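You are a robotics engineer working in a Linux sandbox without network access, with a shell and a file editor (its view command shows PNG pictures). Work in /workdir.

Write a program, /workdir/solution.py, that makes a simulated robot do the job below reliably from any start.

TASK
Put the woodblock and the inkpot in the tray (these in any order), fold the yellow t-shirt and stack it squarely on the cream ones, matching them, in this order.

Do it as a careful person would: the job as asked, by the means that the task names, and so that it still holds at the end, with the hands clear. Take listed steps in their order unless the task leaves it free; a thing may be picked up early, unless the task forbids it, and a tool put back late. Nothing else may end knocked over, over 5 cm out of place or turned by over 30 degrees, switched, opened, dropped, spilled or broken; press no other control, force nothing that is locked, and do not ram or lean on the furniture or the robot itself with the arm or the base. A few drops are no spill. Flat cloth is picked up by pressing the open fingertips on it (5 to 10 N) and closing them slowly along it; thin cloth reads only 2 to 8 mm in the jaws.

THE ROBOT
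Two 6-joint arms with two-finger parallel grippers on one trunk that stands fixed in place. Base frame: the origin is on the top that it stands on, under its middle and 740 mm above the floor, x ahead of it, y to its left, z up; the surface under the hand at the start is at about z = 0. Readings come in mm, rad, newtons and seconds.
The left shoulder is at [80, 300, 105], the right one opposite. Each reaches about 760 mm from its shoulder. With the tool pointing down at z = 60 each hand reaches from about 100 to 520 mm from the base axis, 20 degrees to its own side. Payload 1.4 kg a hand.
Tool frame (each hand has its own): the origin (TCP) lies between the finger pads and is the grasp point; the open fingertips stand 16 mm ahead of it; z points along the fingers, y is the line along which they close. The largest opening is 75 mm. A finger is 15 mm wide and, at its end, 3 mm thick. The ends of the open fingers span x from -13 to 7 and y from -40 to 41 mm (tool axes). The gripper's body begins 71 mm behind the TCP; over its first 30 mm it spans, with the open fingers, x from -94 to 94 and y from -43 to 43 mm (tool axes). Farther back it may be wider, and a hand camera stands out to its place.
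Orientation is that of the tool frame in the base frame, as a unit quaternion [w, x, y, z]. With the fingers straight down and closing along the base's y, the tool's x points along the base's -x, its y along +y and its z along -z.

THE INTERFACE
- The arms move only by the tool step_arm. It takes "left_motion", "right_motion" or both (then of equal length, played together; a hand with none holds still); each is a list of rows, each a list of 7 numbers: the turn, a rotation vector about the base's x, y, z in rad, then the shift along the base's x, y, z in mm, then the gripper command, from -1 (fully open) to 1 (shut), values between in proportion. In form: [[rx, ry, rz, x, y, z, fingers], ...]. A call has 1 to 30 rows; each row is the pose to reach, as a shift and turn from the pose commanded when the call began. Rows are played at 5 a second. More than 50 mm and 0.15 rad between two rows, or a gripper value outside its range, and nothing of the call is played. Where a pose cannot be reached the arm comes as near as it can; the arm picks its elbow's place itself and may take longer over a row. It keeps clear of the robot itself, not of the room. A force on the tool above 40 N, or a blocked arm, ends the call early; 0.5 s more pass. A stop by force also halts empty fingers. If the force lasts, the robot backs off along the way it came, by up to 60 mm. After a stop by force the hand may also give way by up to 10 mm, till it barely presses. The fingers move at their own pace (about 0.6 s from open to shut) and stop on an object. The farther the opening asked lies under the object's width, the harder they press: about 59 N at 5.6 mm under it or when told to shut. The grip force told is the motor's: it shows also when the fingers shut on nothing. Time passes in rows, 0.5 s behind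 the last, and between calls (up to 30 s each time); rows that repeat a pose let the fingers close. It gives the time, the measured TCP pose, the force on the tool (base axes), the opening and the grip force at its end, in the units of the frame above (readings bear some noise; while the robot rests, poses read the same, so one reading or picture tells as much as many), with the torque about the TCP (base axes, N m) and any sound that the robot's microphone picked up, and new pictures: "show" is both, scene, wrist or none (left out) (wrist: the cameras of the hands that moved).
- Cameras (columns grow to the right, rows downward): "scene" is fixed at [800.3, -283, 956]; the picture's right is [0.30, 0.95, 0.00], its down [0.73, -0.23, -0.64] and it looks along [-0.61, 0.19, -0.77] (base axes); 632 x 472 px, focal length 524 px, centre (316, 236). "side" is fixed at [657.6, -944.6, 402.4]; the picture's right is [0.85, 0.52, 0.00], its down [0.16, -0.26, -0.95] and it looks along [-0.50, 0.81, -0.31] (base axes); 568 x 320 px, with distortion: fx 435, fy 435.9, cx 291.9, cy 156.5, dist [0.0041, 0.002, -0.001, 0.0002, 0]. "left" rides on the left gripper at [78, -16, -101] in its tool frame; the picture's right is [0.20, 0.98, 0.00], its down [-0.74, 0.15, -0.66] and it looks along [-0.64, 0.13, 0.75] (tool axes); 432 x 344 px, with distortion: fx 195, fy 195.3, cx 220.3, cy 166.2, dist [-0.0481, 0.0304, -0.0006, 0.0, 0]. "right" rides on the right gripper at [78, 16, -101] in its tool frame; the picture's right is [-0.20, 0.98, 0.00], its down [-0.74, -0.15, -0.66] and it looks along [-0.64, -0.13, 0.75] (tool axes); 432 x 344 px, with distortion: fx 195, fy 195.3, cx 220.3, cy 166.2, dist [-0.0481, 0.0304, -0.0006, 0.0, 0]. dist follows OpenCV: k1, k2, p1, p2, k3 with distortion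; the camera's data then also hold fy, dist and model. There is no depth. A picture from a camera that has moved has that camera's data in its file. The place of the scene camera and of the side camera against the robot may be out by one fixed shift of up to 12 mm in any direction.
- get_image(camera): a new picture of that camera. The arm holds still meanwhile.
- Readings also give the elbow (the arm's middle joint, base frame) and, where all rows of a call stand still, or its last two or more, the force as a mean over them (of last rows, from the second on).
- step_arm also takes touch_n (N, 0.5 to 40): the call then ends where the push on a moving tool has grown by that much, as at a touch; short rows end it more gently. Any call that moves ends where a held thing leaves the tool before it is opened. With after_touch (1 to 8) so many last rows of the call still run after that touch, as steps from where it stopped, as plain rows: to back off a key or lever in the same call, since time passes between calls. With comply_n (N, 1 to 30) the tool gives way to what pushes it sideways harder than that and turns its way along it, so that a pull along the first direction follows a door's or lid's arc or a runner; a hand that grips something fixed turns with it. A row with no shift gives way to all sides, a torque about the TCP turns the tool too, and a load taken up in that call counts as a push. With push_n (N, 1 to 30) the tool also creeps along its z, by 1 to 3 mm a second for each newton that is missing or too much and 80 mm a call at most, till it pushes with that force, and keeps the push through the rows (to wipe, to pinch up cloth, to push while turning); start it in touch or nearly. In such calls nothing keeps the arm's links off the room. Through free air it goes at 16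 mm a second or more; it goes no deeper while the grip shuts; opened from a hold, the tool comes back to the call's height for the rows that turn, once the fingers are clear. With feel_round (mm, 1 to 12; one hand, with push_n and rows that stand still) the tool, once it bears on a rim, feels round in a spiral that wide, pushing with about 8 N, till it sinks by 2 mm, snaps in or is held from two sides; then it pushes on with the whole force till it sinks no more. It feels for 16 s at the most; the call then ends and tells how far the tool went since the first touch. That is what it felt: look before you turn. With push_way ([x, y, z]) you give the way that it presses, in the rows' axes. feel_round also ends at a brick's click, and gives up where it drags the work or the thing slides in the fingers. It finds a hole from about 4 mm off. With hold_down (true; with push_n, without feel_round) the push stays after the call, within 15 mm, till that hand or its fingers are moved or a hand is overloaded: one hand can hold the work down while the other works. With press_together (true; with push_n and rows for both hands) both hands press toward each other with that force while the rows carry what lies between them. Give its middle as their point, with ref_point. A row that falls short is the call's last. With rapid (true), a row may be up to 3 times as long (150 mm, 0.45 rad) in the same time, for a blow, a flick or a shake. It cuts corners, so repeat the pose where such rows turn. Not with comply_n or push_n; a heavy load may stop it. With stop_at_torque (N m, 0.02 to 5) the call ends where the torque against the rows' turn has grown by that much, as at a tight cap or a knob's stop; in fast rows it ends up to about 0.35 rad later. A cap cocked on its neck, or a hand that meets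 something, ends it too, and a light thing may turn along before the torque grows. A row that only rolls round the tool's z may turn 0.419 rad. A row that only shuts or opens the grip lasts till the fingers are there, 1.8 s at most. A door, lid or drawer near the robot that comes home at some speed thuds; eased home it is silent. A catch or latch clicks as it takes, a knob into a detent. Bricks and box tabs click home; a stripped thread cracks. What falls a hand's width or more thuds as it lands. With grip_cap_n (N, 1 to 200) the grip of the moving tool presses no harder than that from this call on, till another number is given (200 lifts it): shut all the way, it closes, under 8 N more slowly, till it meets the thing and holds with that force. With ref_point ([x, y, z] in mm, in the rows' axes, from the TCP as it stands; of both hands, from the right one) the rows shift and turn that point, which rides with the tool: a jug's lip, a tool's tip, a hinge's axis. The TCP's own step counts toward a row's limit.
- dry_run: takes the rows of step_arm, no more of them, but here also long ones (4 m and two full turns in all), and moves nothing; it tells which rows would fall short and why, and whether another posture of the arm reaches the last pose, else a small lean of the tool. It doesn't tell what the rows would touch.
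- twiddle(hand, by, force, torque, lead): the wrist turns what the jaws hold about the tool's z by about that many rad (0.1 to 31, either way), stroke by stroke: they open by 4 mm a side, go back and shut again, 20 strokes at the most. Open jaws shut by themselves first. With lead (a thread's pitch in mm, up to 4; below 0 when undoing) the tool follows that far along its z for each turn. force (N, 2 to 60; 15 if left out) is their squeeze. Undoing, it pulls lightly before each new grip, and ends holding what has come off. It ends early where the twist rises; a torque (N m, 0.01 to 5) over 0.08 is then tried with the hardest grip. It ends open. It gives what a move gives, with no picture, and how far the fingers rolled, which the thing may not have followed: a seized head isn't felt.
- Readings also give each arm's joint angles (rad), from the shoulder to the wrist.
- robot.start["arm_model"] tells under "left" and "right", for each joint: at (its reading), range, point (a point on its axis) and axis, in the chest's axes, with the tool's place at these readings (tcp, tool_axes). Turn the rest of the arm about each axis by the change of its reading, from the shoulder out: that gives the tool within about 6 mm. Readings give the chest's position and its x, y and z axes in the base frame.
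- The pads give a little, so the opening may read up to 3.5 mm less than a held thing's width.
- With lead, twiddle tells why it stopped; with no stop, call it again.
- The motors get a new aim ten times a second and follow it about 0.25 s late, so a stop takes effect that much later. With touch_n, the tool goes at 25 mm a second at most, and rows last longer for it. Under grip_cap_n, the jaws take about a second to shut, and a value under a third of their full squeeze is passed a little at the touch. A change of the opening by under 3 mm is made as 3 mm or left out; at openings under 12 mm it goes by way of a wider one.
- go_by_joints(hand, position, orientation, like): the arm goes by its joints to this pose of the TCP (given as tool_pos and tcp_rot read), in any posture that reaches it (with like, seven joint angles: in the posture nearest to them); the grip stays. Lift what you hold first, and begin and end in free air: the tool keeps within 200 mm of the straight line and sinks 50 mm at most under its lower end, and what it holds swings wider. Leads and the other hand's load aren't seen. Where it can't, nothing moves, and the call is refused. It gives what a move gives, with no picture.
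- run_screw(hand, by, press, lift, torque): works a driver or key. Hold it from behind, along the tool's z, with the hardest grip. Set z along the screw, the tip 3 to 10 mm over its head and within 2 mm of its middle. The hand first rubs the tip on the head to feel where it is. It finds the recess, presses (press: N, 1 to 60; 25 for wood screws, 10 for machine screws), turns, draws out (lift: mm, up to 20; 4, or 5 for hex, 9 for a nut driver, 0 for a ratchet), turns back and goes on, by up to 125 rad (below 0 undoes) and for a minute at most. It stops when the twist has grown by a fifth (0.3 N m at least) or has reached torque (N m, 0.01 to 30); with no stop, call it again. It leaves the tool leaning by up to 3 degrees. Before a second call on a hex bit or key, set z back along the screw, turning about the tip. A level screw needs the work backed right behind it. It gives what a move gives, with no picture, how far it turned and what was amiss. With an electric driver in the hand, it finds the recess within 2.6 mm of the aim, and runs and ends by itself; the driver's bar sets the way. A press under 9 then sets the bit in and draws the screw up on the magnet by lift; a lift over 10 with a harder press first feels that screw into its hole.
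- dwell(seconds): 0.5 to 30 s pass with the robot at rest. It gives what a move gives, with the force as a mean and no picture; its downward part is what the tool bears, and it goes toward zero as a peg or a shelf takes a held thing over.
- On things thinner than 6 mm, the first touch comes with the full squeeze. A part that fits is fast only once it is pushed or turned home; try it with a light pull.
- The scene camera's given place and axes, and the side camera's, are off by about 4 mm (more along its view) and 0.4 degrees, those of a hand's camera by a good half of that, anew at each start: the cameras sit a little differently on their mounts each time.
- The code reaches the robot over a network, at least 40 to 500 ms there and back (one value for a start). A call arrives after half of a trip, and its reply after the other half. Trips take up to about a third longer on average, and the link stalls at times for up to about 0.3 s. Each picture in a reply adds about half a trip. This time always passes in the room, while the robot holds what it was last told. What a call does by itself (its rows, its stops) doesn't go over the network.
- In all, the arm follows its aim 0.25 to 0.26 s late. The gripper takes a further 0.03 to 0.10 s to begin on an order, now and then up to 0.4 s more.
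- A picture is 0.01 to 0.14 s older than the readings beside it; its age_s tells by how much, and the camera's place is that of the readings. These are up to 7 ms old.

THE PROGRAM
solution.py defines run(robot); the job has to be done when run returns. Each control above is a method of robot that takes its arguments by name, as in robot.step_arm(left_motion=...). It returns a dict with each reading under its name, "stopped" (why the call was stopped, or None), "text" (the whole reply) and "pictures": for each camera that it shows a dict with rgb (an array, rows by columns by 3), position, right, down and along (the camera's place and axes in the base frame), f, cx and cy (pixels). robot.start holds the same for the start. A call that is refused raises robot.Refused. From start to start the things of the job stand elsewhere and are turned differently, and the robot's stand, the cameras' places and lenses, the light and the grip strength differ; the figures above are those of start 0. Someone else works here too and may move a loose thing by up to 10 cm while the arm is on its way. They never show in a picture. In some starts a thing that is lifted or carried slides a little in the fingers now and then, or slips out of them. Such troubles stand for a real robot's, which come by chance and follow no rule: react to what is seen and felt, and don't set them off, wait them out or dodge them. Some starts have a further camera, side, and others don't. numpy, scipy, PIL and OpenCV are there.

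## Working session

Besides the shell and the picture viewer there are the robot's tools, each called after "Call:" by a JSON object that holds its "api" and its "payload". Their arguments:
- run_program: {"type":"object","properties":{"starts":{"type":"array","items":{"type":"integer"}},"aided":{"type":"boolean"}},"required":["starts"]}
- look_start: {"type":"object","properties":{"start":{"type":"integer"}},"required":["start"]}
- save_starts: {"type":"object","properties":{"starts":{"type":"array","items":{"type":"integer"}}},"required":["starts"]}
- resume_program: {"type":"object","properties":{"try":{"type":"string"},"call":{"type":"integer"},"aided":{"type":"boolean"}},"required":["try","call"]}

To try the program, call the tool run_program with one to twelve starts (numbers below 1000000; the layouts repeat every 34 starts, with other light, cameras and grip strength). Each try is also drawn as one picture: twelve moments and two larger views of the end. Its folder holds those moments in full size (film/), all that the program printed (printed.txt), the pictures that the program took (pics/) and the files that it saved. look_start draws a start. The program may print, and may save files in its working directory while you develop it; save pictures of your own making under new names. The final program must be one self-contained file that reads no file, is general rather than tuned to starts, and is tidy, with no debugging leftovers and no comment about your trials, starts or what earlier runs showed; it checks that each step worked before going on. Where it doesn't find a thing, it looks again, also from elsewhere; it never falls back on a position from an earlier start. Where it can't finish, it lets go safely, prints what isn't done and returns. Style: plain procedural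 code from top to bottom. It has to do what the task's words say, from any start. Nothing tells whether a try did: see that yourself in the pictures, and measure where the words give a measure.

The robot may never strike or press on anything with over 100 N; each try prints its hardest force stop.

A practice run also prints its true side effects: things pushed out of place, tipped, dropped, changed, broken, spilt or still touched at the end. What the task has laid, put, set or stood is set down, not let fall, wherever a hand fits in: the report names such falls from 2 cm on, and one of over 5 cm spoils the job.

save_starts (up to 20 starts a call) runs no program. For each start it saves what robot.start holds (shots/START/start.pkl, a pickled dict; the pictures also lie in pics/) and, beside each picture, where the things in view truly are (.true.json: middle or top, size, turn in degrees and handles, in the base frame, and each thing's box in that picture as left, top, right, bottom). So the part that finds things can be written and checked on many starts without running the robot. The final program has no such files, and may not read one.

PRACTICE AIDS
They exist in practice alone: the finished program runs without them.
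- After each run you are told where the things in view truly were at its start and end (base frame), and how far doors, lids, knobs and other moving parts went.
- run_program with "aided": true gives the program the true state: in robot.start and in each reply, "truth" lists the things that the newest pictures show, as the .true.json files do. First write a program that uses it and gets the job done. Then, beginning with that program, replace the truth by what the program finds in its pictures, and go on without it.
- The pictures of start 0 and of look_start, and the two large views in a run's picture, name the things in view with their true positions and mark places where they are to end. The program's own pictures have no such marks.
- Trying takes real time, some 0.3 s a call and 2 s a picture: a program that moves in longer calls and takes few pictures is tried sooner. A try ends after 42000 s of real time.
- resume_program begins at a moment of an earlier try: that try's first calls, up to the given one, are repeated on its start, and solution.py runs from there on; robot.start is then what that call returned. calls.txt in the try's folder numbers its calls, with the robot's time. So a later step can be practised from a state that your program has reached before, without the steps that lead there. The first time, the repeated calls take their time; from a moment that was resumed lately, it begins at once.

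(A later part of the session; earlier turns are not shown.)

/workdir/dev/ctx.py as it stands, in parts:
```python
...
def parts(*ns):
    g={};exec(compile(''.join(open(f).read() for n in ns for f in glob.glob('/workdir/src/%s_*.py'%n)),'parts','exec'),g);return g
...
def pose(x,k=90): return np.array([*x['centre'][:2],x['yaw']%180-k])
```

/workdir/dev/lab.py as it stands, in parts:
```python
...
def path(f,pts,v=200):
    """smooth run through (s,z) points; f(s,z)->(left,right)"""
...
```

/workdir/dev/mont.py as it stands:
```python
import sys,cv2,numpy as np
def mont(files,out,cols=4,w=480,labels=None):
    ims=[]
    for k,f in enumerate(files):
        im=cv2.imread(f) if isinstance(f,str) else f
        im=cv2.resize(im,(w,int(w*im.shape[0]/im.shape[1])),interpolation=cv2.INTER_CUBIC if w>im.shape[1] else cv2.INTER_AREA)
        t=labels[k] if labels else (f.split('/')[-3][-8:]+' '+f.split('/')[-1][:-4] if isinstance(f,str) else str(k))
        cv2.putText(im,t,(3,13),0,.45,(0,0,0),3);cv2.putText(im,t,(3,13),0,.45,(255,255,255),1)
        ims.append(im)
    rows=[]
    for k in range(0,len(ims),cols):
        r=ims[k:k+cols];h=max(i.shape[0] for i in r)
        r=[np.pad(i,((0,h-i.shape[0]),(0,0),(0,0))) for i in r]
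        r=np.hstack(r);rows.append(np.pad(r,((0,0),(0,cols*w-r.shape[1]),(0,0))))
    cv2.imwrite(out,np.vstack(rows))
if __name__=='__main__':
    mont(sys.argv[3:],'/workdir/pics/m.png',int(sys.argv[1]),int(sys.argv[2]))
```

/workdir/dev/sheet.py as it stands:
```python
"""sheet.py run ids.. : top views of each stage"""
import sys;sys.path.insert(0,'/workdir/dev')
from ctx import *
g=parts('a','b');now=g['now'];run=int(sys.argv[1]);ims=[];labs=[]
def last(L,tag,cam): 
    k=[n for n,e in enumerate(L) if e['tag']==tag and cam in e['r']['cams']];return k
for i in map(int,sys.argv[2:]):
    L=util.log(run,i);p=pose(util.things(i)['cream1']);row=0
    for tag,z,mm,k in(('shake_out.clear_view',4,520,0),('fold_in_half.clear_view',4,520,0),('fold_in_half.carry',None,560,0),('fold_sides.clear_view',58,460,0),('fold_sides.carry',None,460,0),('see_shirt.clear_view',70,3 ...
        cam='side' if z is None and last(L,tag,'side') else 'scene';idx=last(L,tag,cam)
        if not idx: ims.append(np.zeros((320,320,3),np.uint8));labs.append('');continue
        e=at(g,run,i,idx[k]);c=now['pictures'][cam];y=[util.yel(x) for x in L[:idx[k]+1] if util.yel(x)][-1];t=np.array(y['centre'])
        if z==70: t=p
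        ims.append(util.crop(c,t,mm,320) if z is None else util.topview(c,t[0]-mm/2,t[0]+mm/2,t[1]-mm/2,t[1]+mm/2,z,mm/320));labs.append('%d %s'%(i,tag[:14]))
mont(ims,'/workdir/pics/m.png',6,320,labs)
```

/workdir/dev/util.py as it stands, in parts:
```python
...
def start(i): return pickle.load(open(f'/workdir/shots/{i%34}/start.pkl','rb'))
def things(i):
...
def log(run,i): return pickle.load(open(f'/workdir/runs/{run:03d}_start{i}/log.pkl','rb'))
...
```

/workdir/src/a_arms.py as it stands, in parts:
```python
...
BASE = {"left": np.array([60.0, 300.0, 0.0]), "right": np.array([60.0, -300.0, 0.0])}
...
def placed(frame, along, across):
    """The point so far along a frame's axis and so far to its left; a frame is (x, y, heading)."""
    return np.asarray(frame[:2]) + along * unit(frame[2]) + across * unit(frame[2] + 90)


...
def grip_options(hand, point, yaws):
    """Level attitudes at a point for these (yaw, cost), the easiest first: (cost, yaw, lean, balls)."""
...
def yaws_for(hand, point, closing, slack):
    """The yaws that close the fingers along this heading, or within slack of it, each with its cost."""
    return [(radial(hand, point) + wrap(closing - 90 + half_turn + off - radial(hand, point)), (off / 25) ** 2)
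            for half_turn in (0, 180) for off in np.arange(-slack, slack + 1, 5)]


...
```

```bash
cd /workdir; cat dev/sim.py; cat truths.txt | head -50
```

```text
"""stand-in robot: kinematics, lag, the local cloth and flat-shaded pictures"""
import sys,os,pickle,json,time,numpy as np,cv2
sys.path.insert(0,'/workdir/dev')
import util,kin,lab,cloth
from lab import HANDS as LH,A3,tick,boxtris,X,V,at
from kin import Rot,Rz
HS=('left','right')
np.set_printoptions(precision=1,suppress=True,linewidth=200,legacy='1.25');COLS=int(os.environ.get('COLS',8))
CLOTH=not os.environ.get('NOCLOTH')
class Sim:
    class Refused(Exception): pass
    def __init__(s,i,g):
        s.g=g;s.s0=util.start(i);s.T=util.things(i);s.t=0;s.n=0;s.i=i;s.ims=[];s.dragged=False;s.held={};s.worst={}
        s.c={h:(np.array(s.s0[h+'_tool_pos']),Rot.from_quat(np.roll(s.s0[h+'_tcp_rot'],-1)).as_matrix(),75.) for h in HS}
        b=s.T['stock board'];p=s.T['cream1'];s.front=480 if b['centre'][0]<310 else 530 if b['centre'][0]<355 else 580
        cloth.material(*[(15,.5,.6),(13,.8,.4),(17,.4,.8)][int(os.environ.get('MAT',0))])
        lab.world(s.front,(*p['centre'][:2],p['yaw']-90));s.err=np.random.RandomState(i).randn(3)*[6,6,2]
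        cloth.flat(np.array(s.T['yellow t-shirt']['centre'][:2])-[100,0],0);c=X[:,:2].mean(0);X[:,:2]=c+(X[:,:2]-c)*.5
        for h in LH.values(): h['at']=[]
        s.start=s.rep(['scene','left','right'])
    def balls(s,h): p,R,_=s.c[h];return s.g['arm_shape'](h,p+16*R[:,2],R)[1]
    def picture(s,name):
        c={k:v for k,v in s.s0['pictures'][name].items() if k!='rgb'};H,W=s.s0['pictures'][name]['rgb'].shape[:2]
        if name in HS:
            p,R,_=s.c[name];p0=np.array(s.s0[name+'_tool_pos']);R0=Rot.from_quat(np.roll(s.s0[name+'_tcp_rot'],-1)).as_matrix();M=R@R0.T
            c.update(position=p+M@(c['position']-p0),**{k:M@c[k] for k in('right','down','along')})
        c['dist']=None;t=dict(c);t['position']=c['position']+(s.err if name=='scene' else 0)
        def project(A): d=A-t['position'];z=d@t['along'];return np.c_[util.proj(t,A),np.where(z>5,1/np.maximum(z,1),-1)]
        B=[]
        for n,col in(('stock board',(205,170,120)),('cream1',(235,230,215)),('cream0',(235,230,215)),('tray',(70,100,160)),('inkpot',(50,110,75)),('woodblock',(205,165,115))):
            x=s.T[n];B+=[boxtris(np.array(x['centre']),np.array([20.3,5.5,20]),a,col) for a in range(0,180,30)] if n=='inkpot' else [boxtris(np.array(x['centre']),np.array(x['size'])/2,x['yaw'],col)]
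        im,m,z=cloth.draw(project,t['position'],W,H,(np.vstack([b[0] for b in B]),np.vstack([b[1] for b in B])))
        v,u=np.mgrid[:H,:W];ray=((u-t['cx'])/t['f'])[...,None]*t['right']+((v-t['cy'])/t.get('fy',t['f']))[...,None]*t['down']+t['along']
        P=t['position']+ray*(t['position'][2]/np.maximum(-ray[...,2],1e-3))[...,None];im[~m]=np.where((P[...,0]<s.front)[...,None],(132,142,126),(110,75,50))[~m]
        for h in HS:
            if h==name: continue
            for b,r in zip(s.balls(h),s.g['RADII']):
                q=project(b[None])[0]
                if q[2]>0: im[((u-q[0])**2+(v-q[1])**2<(r*t['f']*q[2])**2)&(z<q[2])]=(55,55,58)
        c['rgb']=np.clip(im,0,255).astype(np.uint8);return c
    def rep(s,cams=(),text=''):
        r=dict(time_s=s.t,stopped=None,text=text,pictures={c:s.picture(c) for c in cams})
        for h,(p,R,w) in s.c.items():
            r[h+'_tool_pos']=list(p);r[h+'_tcp_rot']=list(np.roll(Rot.from_matrix(R).as_quat(),1));r[h+'_force']=[0,0,0];r[h+'_mean force']=[0,0,0]
            r[h+'_grip_width']=max(w,min(s.T[s.held[h][0]]['size'][:2])-2 if h in s.held else 4 if LH[h[0]]['at'] or not(CLOTH and s.dragged) else 0)
        y=s.T['yellow t-shirt']
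        if s.dragged:
            rect=cv2.boxPoints(cv2.minAreaRect(X[:,:2].astype(np.float32)))
            y=dict(name=y['name'],centre=X[:,:3].mean(0).tolist(),own_corners=[at(*a).round().tolist() for a in((440,-166),(440,166),(165,205),(165,-205))],neck=((at(0,60)+at(0,-60)+at(12,0))/3).tolist(),top_z=float(X[:,2].max()),corners=[[*map(float,q),0] for q in rect])
        r['truth']=[x for n,x in s.T.items() if n!='yellow t-shirt']+[y]
        if 'scene' in cams or 'side' in cams: tg=s.g.get('TAG',[s.n])[0];hang=any(H['at'] for H in LH.values());lab.shot('',('x' if 'sides' in tg else 'y') if hang else 't',520);s.ims.append((tg,lab.IMS[-1] if 'scene' in cams and s.dragged else None))
        return r
    def get_image(s,camera): s.t+=.3;return s.rep([camera])
    def dry_run(s,**k): return s.rep()
    def grab(s,h,p,R,w):
        z0=p[2]+16*R[2,2];c0=p+16*R[:,2];H=LH[h[0]];J=[];ex=R[:,0]*[1,1,0];ex/=np.linalg.norm(ex);ey=R[:,1];up=A3(0,0,1)
        for x in(-6,5):
            for k in(-1,0,1):
                c=c0+x*ex+k*w/2*ey;hs=cloth.hits(c);n=len(hs)
                for j,(z,t,wt) in enumerate(hs):
                    cur=A3(c[0],c[1],z);m=n-1-j;q1=c0+x*ex+(k*(1.6+2.2*m)*ey+(1.5+2*m)*up if k else (w/2-1+2.2*m)*up);qp=c+(1.2+2.1*m)*up
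                    a=[t,wt,R.T@(cur-p),cur];H['at'].append(a);J.append((a,a[2].copy(),R.T@(q1-p),R.T@(qp-p),k))
        return J
    def step_arm(s,left_motion=None,right_motion=None,rapid=False,push_n=None,show='none',**kw):
        s.n+=1;M={h:m for h,m in zip(HS,(left_motion,right_motion)) if m};n=len(left_motion or right_motion);text='';tag=s.g.get('TAG',[s.n])[0]
        assert all(len(m)==n for m in M.values()) and 1<=n<=30 and not(rapid and push_n)
        seq={}
        for h,m in M.items():
            p0,R0,w0=s.c[h];seq[h]=[s.c[h]];k=3 if rapid else 1
            for row in m:
                p=p0+row[3:6];R=Rot.from_rotvec(row[:3]).as_matrix()@R0;lp,lR,_=seq[h][-1]
                assert np.linalg.norm(p-lp)<=50*k and Rot.from_matrix(R@lR.T).magnitude()<=.15*k and abs(row[6])<=1,(h,tag,np.linalg.norm(p-lp),Rot.from_matrix(R@lR.T).magnitude(),row[6])
                q,mg=kin.ik(h,p,R)
                if mg<0: s.worst[tag,h,'unreach']=min(s.worst.get((tag,h,'unreach'),0),round(mg,2))
                dq=np.abs(q-kin.ik(h,lp,lR)[0]).max()
                if dq>.62: s.worst[tag,h,'jump']=max(s.worst.get((tag,h,'jump'),0),round(dq,2))
                seq[h].append((p,R,37.5*(1-row[6])))
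        for k in range(1,n+1):
            for h in M: s.c[h]=seq[h][k]
            d=s.g['gap'](s.balls('left'),s.g['RADII'],s.balls('right'),s.g['RADII'])
            if d<15: s.worst[tag,'gap']=min(s.worst.get((tag,'gap'),99),round(d))
        live=CLOTH and s.dragged
        for h in M:
            p,R,w=s.c[h];tip=p+16*R[:,2]
            if h in s.held:
                nm,off,dy=s.held[h];s.T[nm]['centre']=(tip+R@off).tolist();s.T[nm]['yaw']=dy+np.degrees(np.arctan2(R[1,1],R[0,1]))
                if w>20: del s.held[h];s.T[nm]['centre'][2]=10+s.T[nm]['size'][2]/2
            elif w<1 and not push_n and seq[h][0][2]>20:
                for nm in('inkpot','woodblock'):
                    if np.linalg.norm(tip-s.T[nm]['centre'])<30: s.held[h]=(nm,R.T@(s.T[nm]['centre']-tip),s.T[nm]['yaw']-np.degrees(np.arctan2(R[1,1],R[0,1])))
        if push_n:
            J=[]
            for h in M:
                p,R,w=s.c[h];p=p.copy();p[2]=-16*R[2,2]+(48 if s.g['in_frame'](np.array([*s.T['cream1']['centre'][:2],0]),p).__abs__().max()<112 and abs(p[1]-s.T['cream1']['centre'][1])<105 else 0);s.c[h]=(p,R,w);LH[h[0]].update(p=p,R=R)
                if live and w<1: J+=s.grab(h,p,R,seq[h][0][2])
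            for u in np.arange(1,7)/6*live:
                for a,q0,q1,qp,k in J: a[2][:]=q0+(qp-q0)*u
                if live: tick()
            for u in np.arange(1,25)/24*live:
                for a,q0,q1,qp,k in J: a[2][:]=qp+(q1-qp)*(u if k else np.sqrt(1-(1-u)**2))
                if live: tick()
        elif live and any(LH[h[0]]['at'] for h in HS):
            ts=np.clip((np.arange(1,6*n+16)[:,None]-np.arange(3,11))/6,0,n)
            for T in ts:
                for h in M:
                    p=np.mean([seq[h][min(int(t),n-1)][0]*(1-(t-min(int(t),n-1)))+seq[h][min(int(t),n-1)+1][0]*(t-min(int(t),n-1)) for t in T],0);t=T.mean();k=min(int(t),n-1)
                    R=Rot.from_rotvec(Rot.from_matrix(seq[h][k+1][1]@seq[h][k][1].T).as_rotvec()*(t-k)).as_matrix()@seq[h][k][1];LH[h[0]].update(p=p,R=R)
                    if seq[h][k][2]>15: LH[h[0]]['at']=[]
                tick()
        if not s.dragged and 'right' in M and seq['right'][0][2]<1 and s.c['right'][2]>15:
            s.dragged=True;tip=s.c['right'][0];f='/tmp/dragged.npy'
            if not os.path.exists(f):
                lab.world(2000,(-900,0,0));cloth.flat((0,0),0);lab.wait(.5);lab.pinch((400,120,0),(400,-120,0));lab.go((330,90,250),(330,-90,250));lab.go((260,60,50),(260,-100,50));lab.let();lab.wait(1);lab.save(f);p=s.T['cream1'];lab.world(s.front,(*p['centre'][:2],p['yaw']-90))
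            lab.load(f);X[:,:2]-=(at(0,56)+at(0,-56))[:2]/2;X[:,:3]=X[:,:3]@Rz(np.radians(-10)).T+[tip[0]-110,tip[1]-205,0]
        if not CLOTH and s.dragged and len(M)==2 and seq['right'][0][2]<1 and s.c['right'][2]>15 and 'shake' in tag:
            cloth.flat((0,0),0);X[:,0]=np.minimum(X[:,0],500-X[:,0]);X[:,:2]+=s.c['right'][0][:2]+[-50,135]
        elif not CLOTH and s.dragged and len(M)==2 and seq['right'][0][2]<1 and s.c['right'][2]>15:
            a,b=[s.c[h][0] for h in HS];ang=np.arctan2(*(a-b)[1::-1])-np.pi/2;cloth.flat((0,0),0);X[:,0]=np.minimum(X[:,0],460-X[:,0])-48;X[:,1]=np.clip(X[:,1],-190,190);X[:,:3]=X[:,:3]@Rz(ang).T+(a+b)/2*[1,1,0]+[0,0,50*(a[2]>50)]
        s.t+=n*.2+.8
        return s.rep({'both':['scene',*M],'scene':['scene'],'wrist':list(M),'none':[]}[show],text)
if __name__=='__main__':
    from mont import mont
    src=open('/workdir/solution.py').read();os.makedirs('/tmp/fk%d'%os.getpid(),exist_ok=True);os.chdir('/tmp/fk%d'%os.getpid());ims=[];labs=[]
    for i in map(int,sys.argv[1:]):
        g={};exec(compile(src,'solution.py','exec'),g);exec(os.environ.get('SET',''),g);f=Sim(i,g);t=time.time()
        if os.environ.get('Q'): g['print']=lambda *a,**k:print(*a) if str(a[0])[:4] in('TROU','Stop') else None
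        g['run'](f);p=f.T['cream1']
        print('start',i,'time',round(f.t,1),'calls',f.n,'cpu',round(time.time()-t,1),f.worst,lab.fmt(lab.judge(p['centre'],p['yaw']-90)) if CLOTH and np.median(X[:,2])>45 else '')
        if os.environ.get('N'): print(*[n for e in g['LOG'] for n in e.get('notes',[]) if n[0] in os.environ['N'].split()])
        print('   strain',{(e['tag'],h[0]):max(v) for e in g.get('LOG',[]) for h,v in (e['strain'] or {}).items() if max(v)>2.5})
        for tg,im in f.ims:
            if any(t in tg for t in os.environ.get('TAGS','.').split()) and im is not None: ims.append(im);labs.append('%d %s'%(i,tg[:22]))
        if CLOTH: lab.shot('end','t',330);ims.append(lab.IMS[-1]);labs.append('end');k=-len(ims)%COLS;ims+=[0*ims[-1]]*k;labs+=['']*k
    if CLOTH: mont(ims,os.environ.get('OUT','/workdir/pics/m.png'),COLS,int(os.environ.get('W',240)),labs)
    os.system('rm -rf /tmp/fk%d'%os.getpid())
0 cam [ 800.3 -283.   956. ] ['scene', 'right', 'left', 'side'] [399.4, 296.4, 101.2] [398.8, -296.2, 119.0] [-0.1, 0.0, 104.9]
    {'name': 'woodblock', 'centre': [477.0, 329.0, 10.0], 'size': [48.0, 36.0, 20.0], 'yaw': -90.0, 'foot_top_z': [0.0, 20.0]}
    {'name': 'tray', 'top': [166.0, 48.0, 10.0], 'size': [170.0, 76.0], 'yaw': 88.0}
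    {'name': 'inkpot', 'centre': [363.0, 303.0, 20.0], 'size': [42.0, 42.0, 40.0], 'yaw': -81.0, 'foot_top_z': [0.0, 40.0]}
    {'name': 'yellow t-shirt', 'centre': [266.0, -548.0, 32.0], 'top_z': 111.0, 'own_corners': [[344.0, -561.0, 1.0], [272.0, -554.0, 1.0], [239.0, -441.0, 1.0], [303.0, -635.0, 1.0]], 'lies_open': 0.2, 'neck': [189.0, -509.0, 5.0]}
    {'name': 'folded cream t-shirt', 'centre': [359.0, 42.0, 37.0], 'size': [189.0, 229.0, 21.0], 'yaw': 88.0, 'foot_top_z': [27.0, 48.0]}
    {'name': 'folded cream t-shirt', 'centre': [352.0, 43.0, 16.0], 'size': [189.0, 229.0, 21.0], 'yaw': 87.0, 'foot_top_z': [4.0, 28.0]}
    {'name': 'stock board', 'centre': [296.0, 43.0, 3.0], 'size': [220.0, 360.0, 6.0], 'yaw': 88.0, 'foot_top_z': [0.0, 6.0]}
    {'name': 'tray', 'centre': [166.0, 48.0, 17.0], 'size': [180.0, 85.0, 22.0], 'yaw': 88.0, 'foot_top_z': [6.0, 28.0]}
    {'name': 'purple block', 'centre': [350.0, 655.0, 12.0], 'size': [72.0, 54.0, 23.0], 'yaw': -178.0, 'foot_top_z': [0.0, 23.0]}
1 cam [673.5 773.8 830.9] ['scene', 'right', 'left', 'side'] [230.3, 613.6, 111.6] [398.0, -296.6, 120.2] [0.1, 0.2, 105.1]
    {'name': 'woodblock', 'centre': [525.0, 487.0, 10.0], 'size': [48.0, 36.0, 20.0], 'yaw': -99.0, 'foot_top_z': [0.0, 20.0]}
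    {'name': 'tray', 'top': [247.0, 291.0, 10.0], 'size': [170.0, 76.0], 'yaw': 71.0}
    {'name': 'inkpot', 'centre': [369.0, 470.0, 20.0], 'size': [42.0, 42.0, 40.0], 'yaw': -79.0, 'foot_top_z': [0.0, 40.0]}
    {'name': 'yellow t-shirt', 'centre': [354.0, -316.0, 32.0], 'top_z': 111.0, 'own_corners': [[433.0, -307.0, 1.0], [361.0, -319.0, 1.0], [300.0, -219.0, 1.0], [413.0, -390.0, 1.0]], 'lies_open': 0.2, 'neck': [270.0, -297.0, 5.0]}
    {'name': 'address label', 'centre': [265.0, 915.0, 75.0], 'size': [76.0, 114.0, 0.0], 'yaw': 90.0, 'foot_top_z': [75.0, 76.0]}
    {'name': 'purple block', 'centre': [400.0, 855.0, 12.0], 'size': [72.0, 54.0, 23.0], 'yaw': -178.0, 'foot_top_z': [0.0, 23.0]}
    {'name': 'label feeder', 'centre': [239.0, 915.0, 38.0], 'size': [120.0, 118.0, 75.0], 'yaw': 90.0, 'foot_top_z': [0.0, 75.0]}
    {'name': 'tray', 'centre': [247.0, 291.0, 17.0], 'size': [180.0, 85.0, 22.0], 'yaw': 71.0, 'foot_top_z': [6.0, 28.0]}
    {'name': 'stock board', 'centre': [370.0, 249.0, 3.0], 'size': [220.0, 360.0, 6.0], 'yaw': 71.0, 'foot_top_z': [0.0, 6.0]}
    {'name': 'folded cream t-shirt', 'centre': [431.0, 231.0, 37.0], 'size': [189.0, 229.0, 21.0], 'yaw': 72.0, 'foot_top_z': [27.0, 48.0]}
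    {'name': 'folded cream t-shirt', 'centre': [425.0, 232.0, 16.0], 'size': [189.0, 229.0, 21.0], 'yaw': 71.0, 'foot_top_z': [4.0, 28.0]}
2 cam [ 953.5 -460.1  645. ] ['scene', 'right', 'left', 'side'] [399.0, 296.2, 111.9] [398.7, -296.2, 118.7] [0.1, 0.1, 104.9]
    {'name': 'woodblock', 'centre': [435.0, 218.0, 10.0], 'size': [48.0, 36.0, 20.0], 'yaw': -82.0, 'foot_top_z': [0.0, 20.0]}
    {'name': 'tray', 'top': [208.0, 39.0, 10.0], 'size': [170.0, 76.0], 'yaw': 90.0}
    {'name': 'inkpot', 'centre': [345.0, 228.0, 20.0], 'size': [42.0, 42.0, 40.0], 'yaw': -68.0, 'foot_top_z': [0.0, 40.0]}
    {'name': 'yellow t-shirt', 'centre': [174.0, -576.0, 32.0], 'top_z': 111.0, 'own_corners': [[251.0, -596.0, 1.0], [180.0, -582.0, 1.0], [158.0, -467.0, 1.0], [203.0, -666.0, 1.0]], 'lies_open': 0.2, 'neck': [102.0, -529.0, 5.0]}
    {'name': 'folded cream t-shirt', 'centre': [401.0, 40.0, 37.0], 'size': [189.0, 229.0, 21.0], 'yaw': 90.0, 'foot_top_z': [27.0, 48.0]}
    {'name': 'folded cream t-shirt', 'centre': [394.0, 39.0, 16.0], 'size': [189.0, 229.0, 21.0], 'yaw': 89.0, 'foot_top_z': [4.0, 28.0]}
    {'name': 'purple block', 'centre': [350.0, 555.0, 12.0], 'size': [72.0, 54.0, 23.0], 'yaw': -178.0, 'foot_top_z': [0.0, 23.0]}
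    {'name': 'stock board', 'centre': [338.0, 38.0, 3.0], 'size': [220.0, 360.0, 6.0], 'yaw': 90.0, 'foot_top_z': [0.0, 6.0]}
    {'name': 'tray', 'centre': [208.0, 39.0, 17.0], 'size': [180.0, 85.0, 22.0], 'yaw': 90.0, 'foot_top_z': [6.0, 28.0]}
    {'name': 'address label', 'centre': [215.0, 615.0, 75.0], 'size': [76.0, 114.0, 0.0], 'yaw': 90.0, 'foot_top_z': [75.0, 76.0]}
    {'name': 'label feeder', 'centre': [189.0, 615.0, 38.0], 'size': [120.0, 118.0, 75.0], 'yaw': 90.0, 'foot_top_z': [0.0, 75.0]}
3 cam [ 854.3 -547.2  712.8] ['scene', 'right', 'left', 'side'] [398.5, 296.6, 113.5] [396.9, -296.6, 120.5] [0.1, 0.2, 105.0]
    {'name': 'woodblock', 'centre': [469.0, 236.0, 10.0], 'size': [48.0, 36.0, 20.0], 'yaw': -113.0, 'foot_top_z': [0.0, 20.0]}
    {'name': 'tray', 'top': [239.0, 18.0, 10.0], 'size': [170.0, 76.0], 'yaw': 80.0}
    {'name': 'inkpot', 'centre': [377.0, 233.0, 20.0], 'size': [42.0, 42.0, 40.0], 'yaw': -76.0, 'foot_top_z': [0.0, 40.0]}
    {'name': 'yellow t-shirt', 'centre': [362.0, -516.0, 32.0], 'top_z': 111.0, 'own_corners': [[441.0, -526.0, 1.0], [368.0, -521.0, 1.0], [332.0, -409.0, 1.0], [402.0, -601.0, 1.0]], 'lies_open': 0.21, 'neck': [284.0, -478.0, 5.0]}
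    {'name': 'folded cream t-shirt', 'centre': [430.0, -12.0, 37.0], 'size': [189.0, 229.0, 21.0], 'yaw': 81.0, 'foot_top_z': [27.0, 48.0]}
    {'name': 'folded cream t-shirt', 'centre': [423.0, -6.0, 16.0], 'size': [189.0, 229.0, 21.0], 'yaw': 80.0, 'foot_top_z': [4.0, 28.0]}
    {'name': 'stock board', 'centre': [367.0, -4.0, 3.0], 'size': [220.0, 360.0, 6.0], 'yaw': 80.0, 'foot_top_z': [0.0, 6.0]}
    {'name': 'purple block', 'centre': [400.0, 605.0, 12.0], 'size': [72.0, 54.0, 23.0], 'yaw': -178.0, 'foot_top_z': [0.0, 23.0]}
    {'name': 'tray', 'centre': [239.0, 18.0, 17.0], 'size': [180.0, 85.0, 22.0], 'yaw': 80.0, 'foot_top_z': [6.0, 28.0]}
    {'name': 'address label', 'centre': [265.0, 665.0, 75.0], 'size': [76.0, 114.0, 0.0], 'yaw': 90.0, 'foot_top_z': [75.0, 76.0]}
    {'name': 'label feeder', 'centre': [239.0, 665.0, 38.0], 'size': [120.0, 118.0, 75.0], 'yaw': 90.0, 'foot_top_z': [0.0, 75.0]}
4 cam [ 815.2 -619.   749.1] ['scene', 'right', 'left', 'side'] [397.6, 297.8, 124.5] [396.9, -296.7, 126.5] [-0.1, -0.1, 105.1]
    {'name': 'woodblock', 'centre': [417.0, 227.0, 10.0], 'size': [48.0, 36.0, 20.0], 'yaw': -98.0, 'foot_top_z': [0.0, 20.0]}
    {'name': 'tray', 'top': [219.0, 41.0, 10.0], 'size': [170.0, 76.0], 'yaw': 87.0}
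    {'name': 'inkpot', 'centre': [352.0, 205.0, 20.0], 'size': [42.0, 42.0, 40.0], 'yaw': -94.0, 'foot_top_z': [0.0, 40.0]}
```

```bash
cd /workdir; python3 dev/sheet.py 7 58 43 60 47 2>&1 | tail -3; python3 - <<'E'
import sys;sys.path.insert(0,'dev')
import util
for i in range(34):
    T=util.things(i);p=T['cream1'];y=T['yellow t-shirt'];b=T['stock board']
    print(i,p['centre'][:2],round(p['yaw']%180-90),'heap',y['centre'][:2],'front',480 if b['centre'][0]<310 else 530 if b['centre'][0]<355 else 580,'cam',util.start(i)['pictures']['scene']['position'].round(),'side' in util.start(i)['pictures'])
E
```

```text
0 [359.0, 42.0] -2 heap [266.0, -548.0] front 480 cam [ 800. -283.  956.] True
1 [431.0, 231.0] -18 heap [354.0, -316.0] front 580 cam [674. 774. 831.] True
2 [401.0, 40.0] 0 heap [174.0, -576.0] front 530 cam [ 954. -460.  645.] True
3 [430.0, -12.0] -9 heap [362.0, -516.0] front 580 cam [ 854. -547.  713.] True
4 [412.0, 34.0] -2 heap [300.0, -626.0] front 530 cam [ 815. -619.  749.] True
5 [415.0, 97.0] 1 heap [316.0, -449.0] front 530 cam [ 876. -187.  816.] True
6 [362.0, -27.0] -12 heap [183.0, -599.0] front 480 cam [735.  -6. 944.] True
7 [394.0, 28.0] -1 heap [213.0, -518.0] front 530 cam [1237. -542.  876.] True
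8 [453.0, 308.0] 0 heap [277.0, -207.0] front 580 cam [591. 821. 831.] True
9 [339.0, 78.0] 7 heap [160.0, -522.0] front 480 cam [-138. -718.  840.] True
10 [421.0, 364.0] 8 heap [346.0, -192.0] front 580 cam [ 604. 1093. 1072.] True
11 [409.0, 147.0] 13 heap [277.0, -409.0] front 530 cam [345. 975. 989.] True
12 [366.0, 27.0] 2 heap [213.0, -536.0] front 480 cam [1245. -338.  914.] True
13 [382.0, 62.0] -1 heap [320.0, -493.0] front 530 cam [    4. -1033.  1030.] True
14 [368.0, 34.0] -12 heap [213.0, -529.0] front 480 cam [1113. -491. 1012.] True
15 [388.0, 93.0] 14 heap [324.0, -491.0] front 530 cam [ 620. -588.  853.] True
16 [370.0, -19.0] -5 heap [239.0, -659.0] front 480 cam [ 921. -177.  850.] True
17 [353.0, -2.0] 2 heap [195.0, -592.0] front 480 cam [ 810. -322.  852.] True
18 [373.0, 79.0] 9 heap [323.0, -510.0] front 530 cam [ -38. -611.  923.] True
19 [410.0, 190.0] -5 heap [312.0, -372.0] front 530 cam [ 710. -493.  881.] True
20 [364.0, -21.0] -2 heap [225.0, -648.0] front 480 cam [ -73. -651.  972.] True
21 [342.0, 5.0] 7 heap [148.0, -576.0] front 480 cam [  19. -737.  896.] True
22 [389.0, -15.0] -15 heap [189.0, -551.0] front 530 cam [ 416. -649.  941.] True
23 [433.0, 110.0] -8 heap [273.0, -422.0] front 580 cam [ 105. -630.  887.] True
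24 [404.0, 100.0] 7 heap [197.0, -521.0] front 530 cam [ 873. -585. 1184.] True
25 [398.0, 7.0] 6 heap [300.0, -613.0] front 530 cam [1099. -564. 1016.] True
26 [387.0, 58.0] -4 heap [285.0, -526.0] front 530 cam [ -89. -735.  758.] True
27 [371.0, -3.0] -2 heap [209.0, -607.0] front 480 cam [1533. -194. 1228.] True
28 [378.0, 4.0] -8 heap [242.0, -522.0] front 530 cam [ 838. -389.  838.] True
29 [463.0, 376.0] 3 heap [346.0, -286.0] front 580 cam [864. 343. 957.] True
30 [370.0, -3.0] -8 heap [225.0, -582.0] front 480 cam [  88. -666.  951.] True
31 [356.0, 91.0] 21 heap [259.0, -514.0] front 480 cam [ -85. -741.  824.] True
32 [407.0, 36.0] -2 heap [227.0, -595.0] front 530 cam [ 865. -477.  767.] True
33 [402.0, 20.0] -3 heap [240.0, -550.0] front 530 cam [ 920. -549.  664.] True
```

View /workdir/pics/m.png

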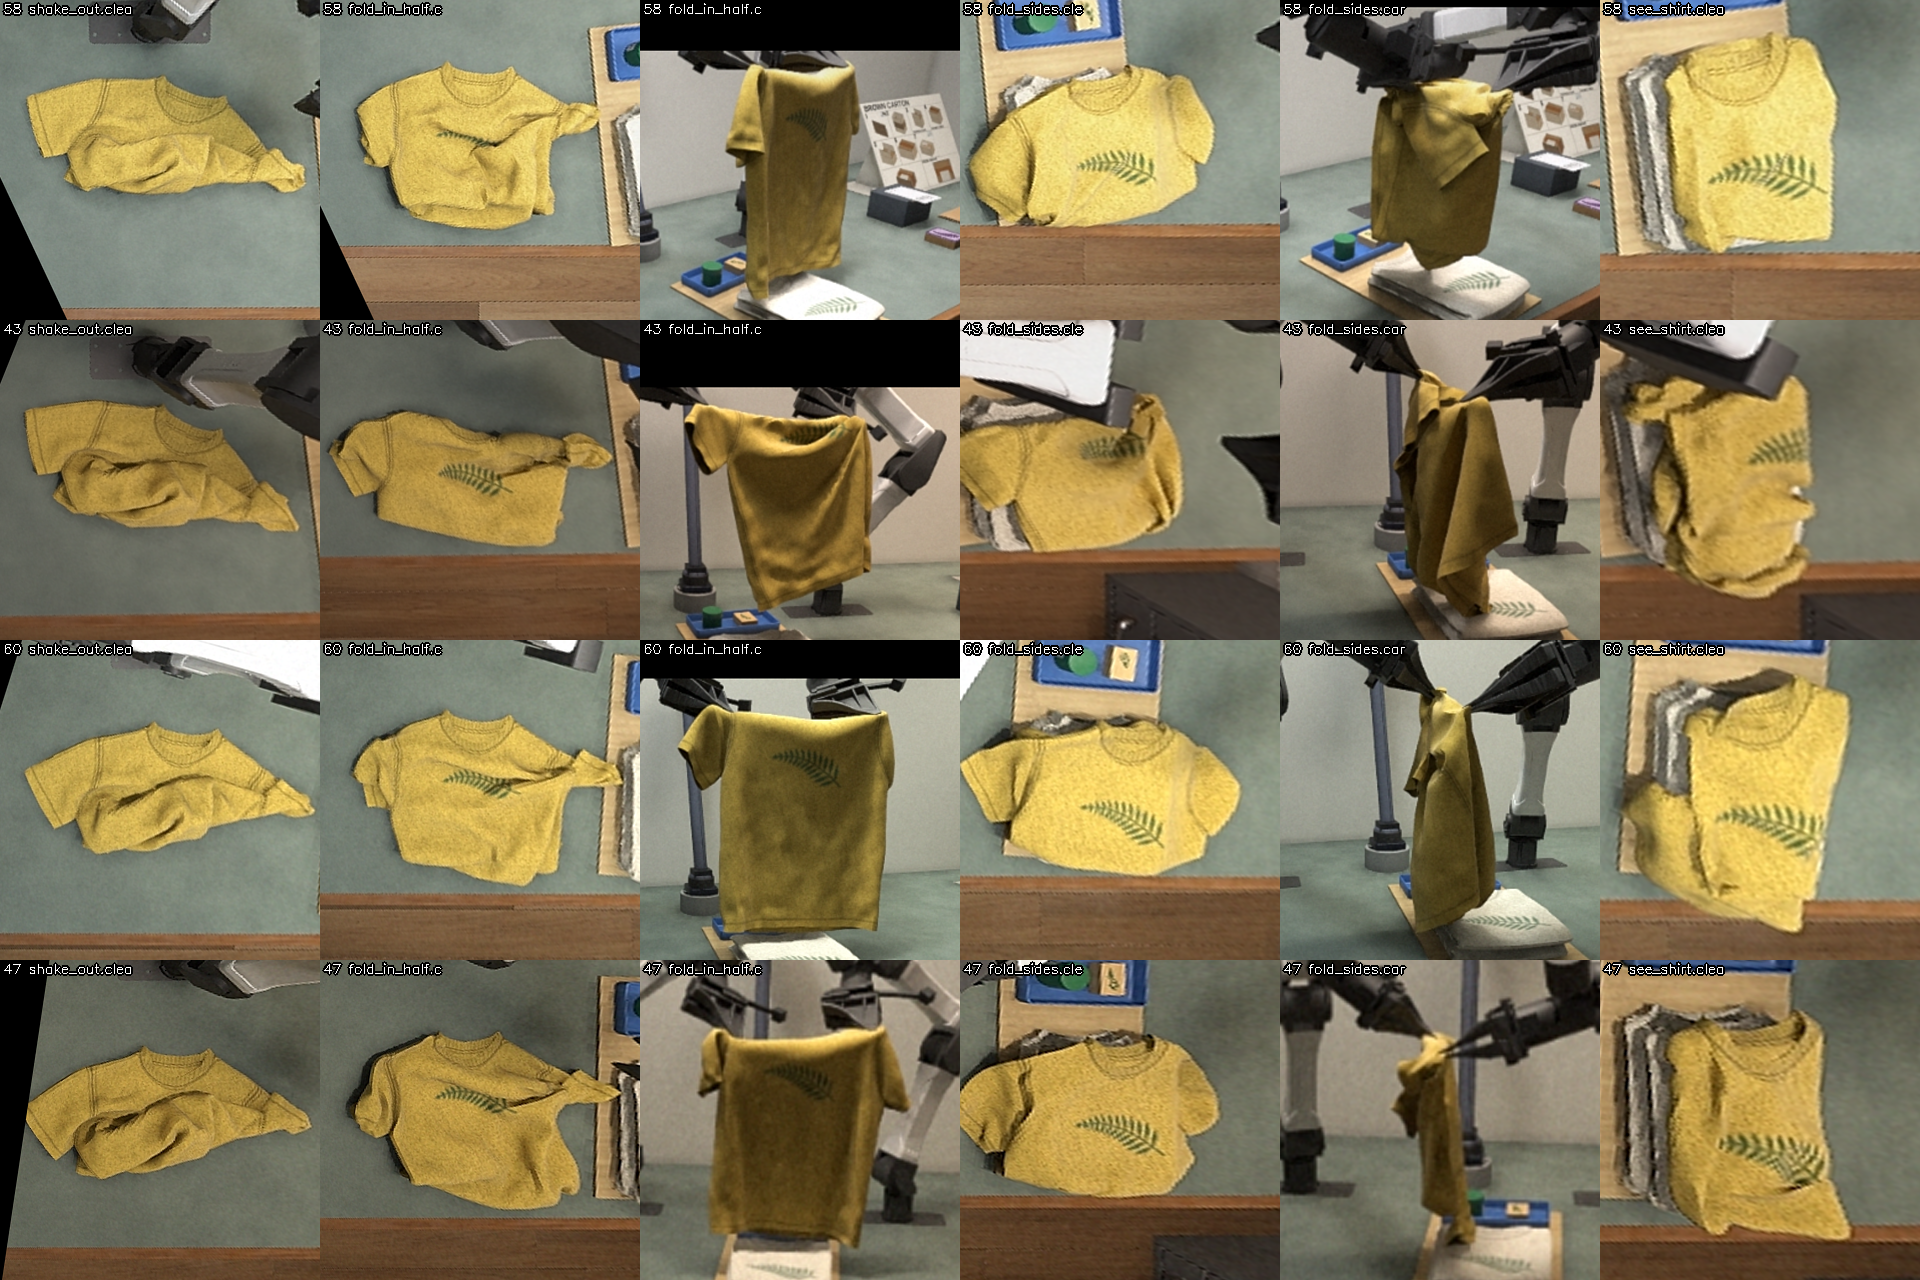

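```bash
cd /workdir; cat > /tmp/q1.py <<'E'
import sys;sys.path.insert(0,'/workdir/dev')
from ctx import *
np.set_printoptions(precision=0,suppress=True,linewidth=200)
g=parts('a','b');globals().update({k:v for k,v in g.items() if k[0]!='_'})
for i in (34,37,43,47,53,56,60,58,39,45,35,42):
    L=util.log(7,i);T=util.things(i);p=pose(T['cream1'])
    N=[n for e in L for n in e.get('notes',[]) if n[0]=='collar1']
    c=[e for e in L if e['tag']=='drag_out.pinch'][-1]['r']['right_tool_pos'];gl=[e for e in L if e['tag']=='drag_out.carry'][-1]['r']['right_tool_pos']
    if not N: continue
    col=N[0][2];o=[]
    for h,v in(('left',115),('right',-115)):
        pt=placed(col,42,v);b=grip_options(h,(*pt,0),yaws_for(h,pt,col[2]-np.sign(v)*25,25))[0];o.append((pt.round(),round(np.linalg.norm(pt-BASE[h][:2])),round(b[0],1),round(b[1]),b[2]))
    print(i,'pile',p,'cuff',np.array(c[:2]),'goal',np.array(gl[:2]),'collar',col,round(N[0][1],1),*o)
E
python3 /tmp/q1.py; python3 - <<'E'
import sys;sys.path.insert(0,'/workdir/dev')
import util
L=util.log(7,58)
t0=L[0]['wall']
for n,e in enumerate(L): print(n,e['tag'],e['r'].get('time_s'),round(e['wall']-t0),end=' | ')
E
```

```text
34 pile [359.  42.  -2.] cuff [ 246. -444.] goal [ 315. -123.] collar [ 175. -344.  -15.] 1.3 (array([ 244., -243.]), 574, np.float64(2.0), -110, np.float64(35.0)) (array([ 187., -466.]), 209, np.float64(0.0), -80, np.float64(0.0))
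37 pile [430. -12.  -9.] cuff [ 339. -413.] goal [ 318. -156.] collar [ 220. -368.    3.] 1.1 (array([ 255., -250.]), 584, np.float64(1.6), -97, np.float64(35.0)) (array([ 269., -480.]), 276, np.float64(0.0), -62, np.float64(0.0))
43 pile [339.  78.   7.] cuff [ 162. -410.] goal [321. -88.] collar [ 160. -242.  -28.] 1.8 (array([ 251., -160.]), 498, np.float64(0.7), 42, np.float64(-10.0)) (array([ 143., -364.]), 105, np.float64(2.1), -98, np.float64(-25.0))
47 pile [382.  62.  -1.] cuff [ 310. -389.] goal [320. -83.] collar [ 203. -308.   -5.] 1.1 (array([ 254., -197.]), 534, np.float64(0.7), -114, np.float64(30.0)) (array([ 236., -426.]), 216, np.float64(0.1), -70, np.float64(0.0))
53 pile [410. 190.  -5.] cuff [ 273. -272.] goal [319.  14.] collar [ 206. -204.   -5.] 1.0 (array([258., -93.]), 441, np.float64(0.1), -120, np.float64(0.0)) (array([ 237., -322.]), 179, np.float64(0.2), -70, np.float64(0.0))
56 pile [389. -15. -15.] cuff [ 169. -439.] goal [ 311. -127.] collar [ 157. -267.  -26.] 3.4 (array([ 245., -182.]), 516, np.float64(0.9), 44, np.float64(-15.0)) (array([ 145., -389.]), 124, np.float64(1.0), -101, np.float64(-15.0))
60 pile [387.  58.  -4.] cuff [ 255. -432.] goal [318. -83.] collar [ 189. -281.   -8.] 1.1 (array([ 247., -174.]), 509, np.float64(0.4), -118, np.float64(25.0)) (array([ 213., -401.]), 184, np.float64(0.1), -73, np.float64(0.0))
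58 pile [404. 100.   7.] cuff [ 174. -418.] goal [316. -55.] collar [ 169. -227.  -21.] 1.0 (array([ 248., -134.]), 474, np.float64(0.3), -136, np.float64(15.0)) (array([ 168., -350.]), 119, np.float64(1.0), -86, np.float64(-20.0))
39 pile [415.  97.   1.] cuff [ 254. -367.] goal [314. -54.] collar [ 202. -248.   -5.] 1.6 (array([ 255., -138.]), 479, np.float64(0.2), -120, np.float64(15.0)) (array([ 233., -367.]), 185, np.float64(0.1), -70, np.float64(0.0))
45 pile [409. 147.  13.] cuff [ 245. -318.] goal [321. -16.] collar [ 196. -219.  -16.] 1.3 (array([ 269., -121.]), 470, np.float64(0.3), -131, np.float64(10.0)) (array([ 203., -342.]), 149, np.float64(0.2), -81, np.float64(-5.0))
35 pile [431. 231. -18.] cuff [ 307. -222.] goal [316.  87.] collar [ 216. -119.   -0.] 1.0 (array([259.,  -4.]), 363, np.float64(0.2), -115, np.float64(0.0)) (array([ 258., -234.]), 209, np.float64(0.3), -65, np.float64(0.0))
42 pile [453. 308.   0.] cuff [253. -94.] goal [316. 172.] collar [195. -18. -13.] 1.1 (array([262.,  84.]), 295, np.float64(0.3), -128, np.float64(0.0)) (array([ 210., -140.]), 219, np.float64(0.1), 102, np.float64(0.0))
0 start 0.0 0 | 1 survey.clear_view 1.6 6 | 2 stow.pick_up 3.8 13 | 3 stow.pick_up 5.3 18 | 4 stow.pick_up 7.5 25 | 5 stow.set_down 11.3 37 | 6 stow.set_down 12.9 44 | 7 stow.let_go 14.7 51 | 8 stow.pick_up 17.6 60 | 9 stow.pick_up 19.1 65 | 10 stow.pick_up 21.7 73 | 11 stow.set_down 25.2 88 | 12 stow.set_down 26.9 96 | 13 stow.let_go 28.6 101 | 14  30.2 105 | 15 survey.clear_view 31.7 110 | 16 drag_out.clear_view 33.5 116 | 17 drag_out.hover 35.5 122 | 18 drag_out.pinch 36.6 139 | 19 drag_out.pinch 39.0 244 | 20 drag_out.carry 43.0 459 | 21 drag_out.let_go 44.8 565 | 22 shake_out.clear_view 46.5 571 | 23 shake_out.hover 49.9 591 | 24 shake_out.pinch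 51.4 646 | 25 shake_out.pinch 54.4 853 | 26 shake_out.carry 57.6 1068 | 27 shake_out.carry None 1080 | 28 shake_out.carry 62.4 1358 | 29 shake_out.let_go 64.0 1424 | 30 fold_in_half.clear_view 65.9 1431 | 31 fold_in_half.hover 68.7 1453 | 32 fold_in_half.pinch 70.0 1500 | 33 fold_in_half.pinch 77.2 1906 | 34 fold_in_half.carry 81.6 2138 | 35 fold_in_half.carry None 2152 | 36 fold_in_half.carry 85.4 2326 | 37 fold_in_half.carry None 2339 | 38 fold_in_half.carry 88.5 2499 | 39 fold_in_half.carry 89.6 2581 | 40 fold_in_half.let_go 91.4 2727 | 41 fold_sides.clear_view 93.8 2738 | 42 fold_sides.hover 95.8 2769 | 43 fold_sides.pinch 97.0 2839 | 44 fold_sides.pinch 104.5 3394 | 45 fold_sides.hover 107.2 3586 | 46 fold_sides.pinch 108.5 3677 | 47 fold_sides.pinch 111.9 3981 | 48 fold_sides.carry 115.0 4221 | 49 fold_sides.carry None 4238 | 50 fold_sides.carry 118.2 4388 | 51 fold_sides.carry None 4401 | 52 fold_sides.carry 121.1 4575 | 53 fold_sides.carry 122.0 4651 | 54 fold_sides.let_go 123.8 4760 | 55 see_shirt.clear_view 125.7 4784 | 56 after None 4786 | 57 after 127.6 4792 | 
```

```bash
cd /workdir; cat > /tmp/q2.py <<'E'
import sys;sys.path.insert(0,'/workdir/dev')
from ctx import *
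from scipy.spatial.transform import Rotation as Ro
np.set_printoptions(precision=0,suppress=True,linewidth=200)
for i in (34,47,60,58,39,43):
    L=[e for e in util.log(7,i) if 'left_tool_pos' in e['r']];print(i,[n[1:] for e in L for n in e.get('notes',[]) if n[0]=='plan'])
    for a,e in zip(L,L[1:]):
        if e['tag'] in('fold_in_half.carry','fold_sides.carry'):
            o=[]
            for h in('left','right'):
                m=e['args'][h+'_motion'][-1];R0=Ro.from_quat(np.roll(a['r'][h+'_tcp_rot'],-1));R=Ro.from_quat(np.roll(e['r'][h+'_tcp_rot'],-1));W=Ro.from_rotvec(m[:3])*R0
                want=np.add(a['r'][h+'_tool_pos'],m[3:6])+16*W.as_matrix()[:,2];got=np.array(e['r'][h+'_tool_pos'])+16*R.as_matrix()[:,2]
                o+=[want,got-want,np.degrees(np.arcsin(R.as_matrix()[:2,2]))]
            print('  ',e['tag'][5:10],*o)
E
python3 /tmp/q2.py
```

```text
34 [(array([236., -25.,  -2.]), 48.0, 1)]
   in_ha [282. 104. 448.] [ -2.   7. -30.] [68. -8.] [ 273. -157.  448.] [ -5.   1. -13.] [67.  6.]
   in_ha [502.  96. 220.] [ 2. -4.  5.] [40. -1.] [ 493. -165.  220.] [-0. -2.  3.] [34. -1.]
   in_ha [306. 103.  76.] [ 3.  2. -3.] [-0. -0.] [ 297. -158.   76.] [ 4.  3. -2.] [0. 1.]
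   in_ha [288. 104.  56.] [ 4. -2.  4.] [ 1. -1.] [ 279. -158.   56.] [ 0. -1.  1.] [-0.  0.]
   sides [426.  83. 388.] [  1.  -1. -21.] [ 12. -70.] [315.  87. 388.] [  5.   2. -24.] [15. 56.]
   sides [ 419. -104.  210.] [-3.  0.  6.] [  8. -51.] [ 308. -100.  210.] [-1.  0.  5.] [ 5. 36.]
   sides [425.  62.  76.] [ 1. -3. -6.] [ -0. -40.] [314.  66.  76.] [-2. -1.  3.] [ 6. 35.]
   sides [425.  70.  60.] [ 2. -2.  5.] [  0. -41.] [314.  74.  60.] [1. 1. 2.] [ 6. 35.]
47 [(array([266.,  97.,   0.]), 48.0, -1)]
   in_ha [308. 214. 448.] [ -4.  -1. -21.] [64. -6.] [308. -21. 448.] [ -3.   6. -16.] [66. 10.]
   in_ha [528. 214. 220.] [-1. -3.  2.] [33. -0.] [528. -21. 220.] [-3.  1. 13.] [46.  4.]
   in_ha [332. 214.  76.] [ 7. -1. -2.] [ 1. -1.] [332. -21.  76.] [ 5.  4. -7.] [-2.  5.]
   in_ha [314. 214.  56.] [ 3. -2.  1.] [ 0. -1.] [314. -21.  56.] [ 5. -0.  3.] [-2.  5.]
   sides [464. -18. 388.] [ -2.   6. -34.] [ 16. -67.] [330. -18. 388.] [  3.  -7. -24.] [ 8. 56.]
   sides [464. 169. 210.] [-3.  0. -2.] [ 12. -45.] [330. 169. 210.] [-4.  1.  7.] [ 4. 46.]
   sides [464.   3.  76.] [-1.  1.  7.] [  9. -26.] [330.   3.  76.] [2. 6. 1.] [ 9. 41.]
   sides [464.  -5.  60.] [ 1. -1.  4.] [  9. -26.] [330.  -5.  60.] [ 1.  8. 13.] [10. 42.]
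60 [(array([275.,  98.,  -3.]), 48.0, -1)]
   in_ha [324. 229. 448.] [ -2.   7. -18.] [59. -8.] [310. -37. 448.] [ -9.  -0. -16.] [71.  6.]
   in_ha [543. 217. 220.] [-3. -3.  0.] [31. -3.] [529. -48. 220.] [ 1. -1.  9.] [45. -0.]
   in_ha [348. 228.  76.] [ 2.  2. -2.] [-0.  0.] [334. -38.  76.] [ 4.  0. -5.] [-2.  4.]
   in_ha [330. 229.  56.] [-0. -1.  0.] [0. 0.] [316. -37.  56.] [ 2.  1. -0.] [-2.  5.]
   sides [462. -27. 388.] [ -3.   6. -34.] [ 13. -70.] [336. -20. 388.] [  5.   2. -24.] [10. 56.]
   sides [472. 160. 210.] [ 1. -0. -1.] [ 14. -46.] [346. 167. 210.] [-6. -4.  4.] [ 6. 45.]
   sides [463.  -6.  76.] [ 2. -0.  5.] [  7. -31.] [338.   1.  76.] [ 1.  3. -0.] [11. 39.]
   sides [462. -14.  60.] [0. 1. 4.] [  7. -32.] [337.  -7.  60.] [-0. -1.  2.] [11. 39.]
58 [(array([288., 123.,   7.]), 48.0, -1)]
   in_ha [315. 243. 448.] [ -1.   3. -22.] [65.  7.] [344.  13. 448.] [ -7.  -1. -12.] [60. 22.]
   in_ha [534. 270. 220.] [-3.  1.  2.] [32.  4.] [562.  40. 220.] [-3. -1.  1.] [50. 14.]
   in_ha [339. 246.  76.] [ 4.  0. -2.] [-0.  0.] [367.  16.  76.] [6. 3. 3.] [-14.  20.]
   in_ha [321. 244.  56.] [ 1. -0.  1.] [ 0. -0.] [350.  14.  56.] [8. 2. 6.] [-14.  21.]
   sides [495.  33. 388.] [ -3.   5. -25.] [ 20. -64.] [368.  17. 388.] [  3.   0. -29.] [ 9. 64.]
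   sides [472. 218. 210.] [ 1. -0. -4.] [ 16. -43.] [345. 203. 210.] [-1. -3.  7.] [ 2. 57.]
   sides [492.  53.  76.] [-1.  0.  6.] [  7. -29.] [366.  38.  76.] [-0.  5. -1.] [ 0. 41.]
   sides [493.  45.  60.] [ 1. -0.  3.] [  7. -30.] [366.  30.  60.] [-0.  6.  8.] [-0. 42.]
39 [(array([302., 135.,   3.]), 48.0, -1)]
   in_ha [337. 268. 448.] [ -1.   2. -23.] [61.  5.] [351.   5. 448.] [ -6.  -5. -16.] [63. 13.]
43 [(array([213.,  81.,   9.]), 48.0, -1)]
   in_ha [234. 216. 448.] [ -3.   5. -27.] [ 68. -19.] [275. -40. 448.] [ -6.   0. -15.] [55. 22.]
   in_ha [451. 251. 220.] [-2.  1.  4.] [31.  1.] [492.  -6. 220.] [-2.  1.  6.] [37.  9.]
   in_ha [258. 220.  76.] [ 4.  2. -2.] [ 0. -0.] [298. -37.  76.] [ 6. -2. -4.] [0. 0.]
   in_ha [240. 217.  56.] [ 0.  0. -0.] [ 0. -0.] [281. -40.  56.] [-1.  1. -1.] [-0. -0.]
   sides [425.  -2. 388.] [ -9.   5. -28.] [ 15. -62.] [295. -22. 388.] [  4.  -1. -20.] [ 5. 59.]
   sides [395. 183. 210.] [ 3. -2. -2.] [ 14. -33.] [266. 163. 210.] [-3. -1.  6.] [-1. 41.]
   sides [420.  27.  76.] [-0.  1.  4.] [  8. -19.] [290.   6.  76.] [0. 3. 1.] [-2. 45.]
   sides [421.  19.  60.] [ 1. -0.  4.] [  8. -19.] [291.  -1.  60.] [2. 1. 5.] [-1. 46.]
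```

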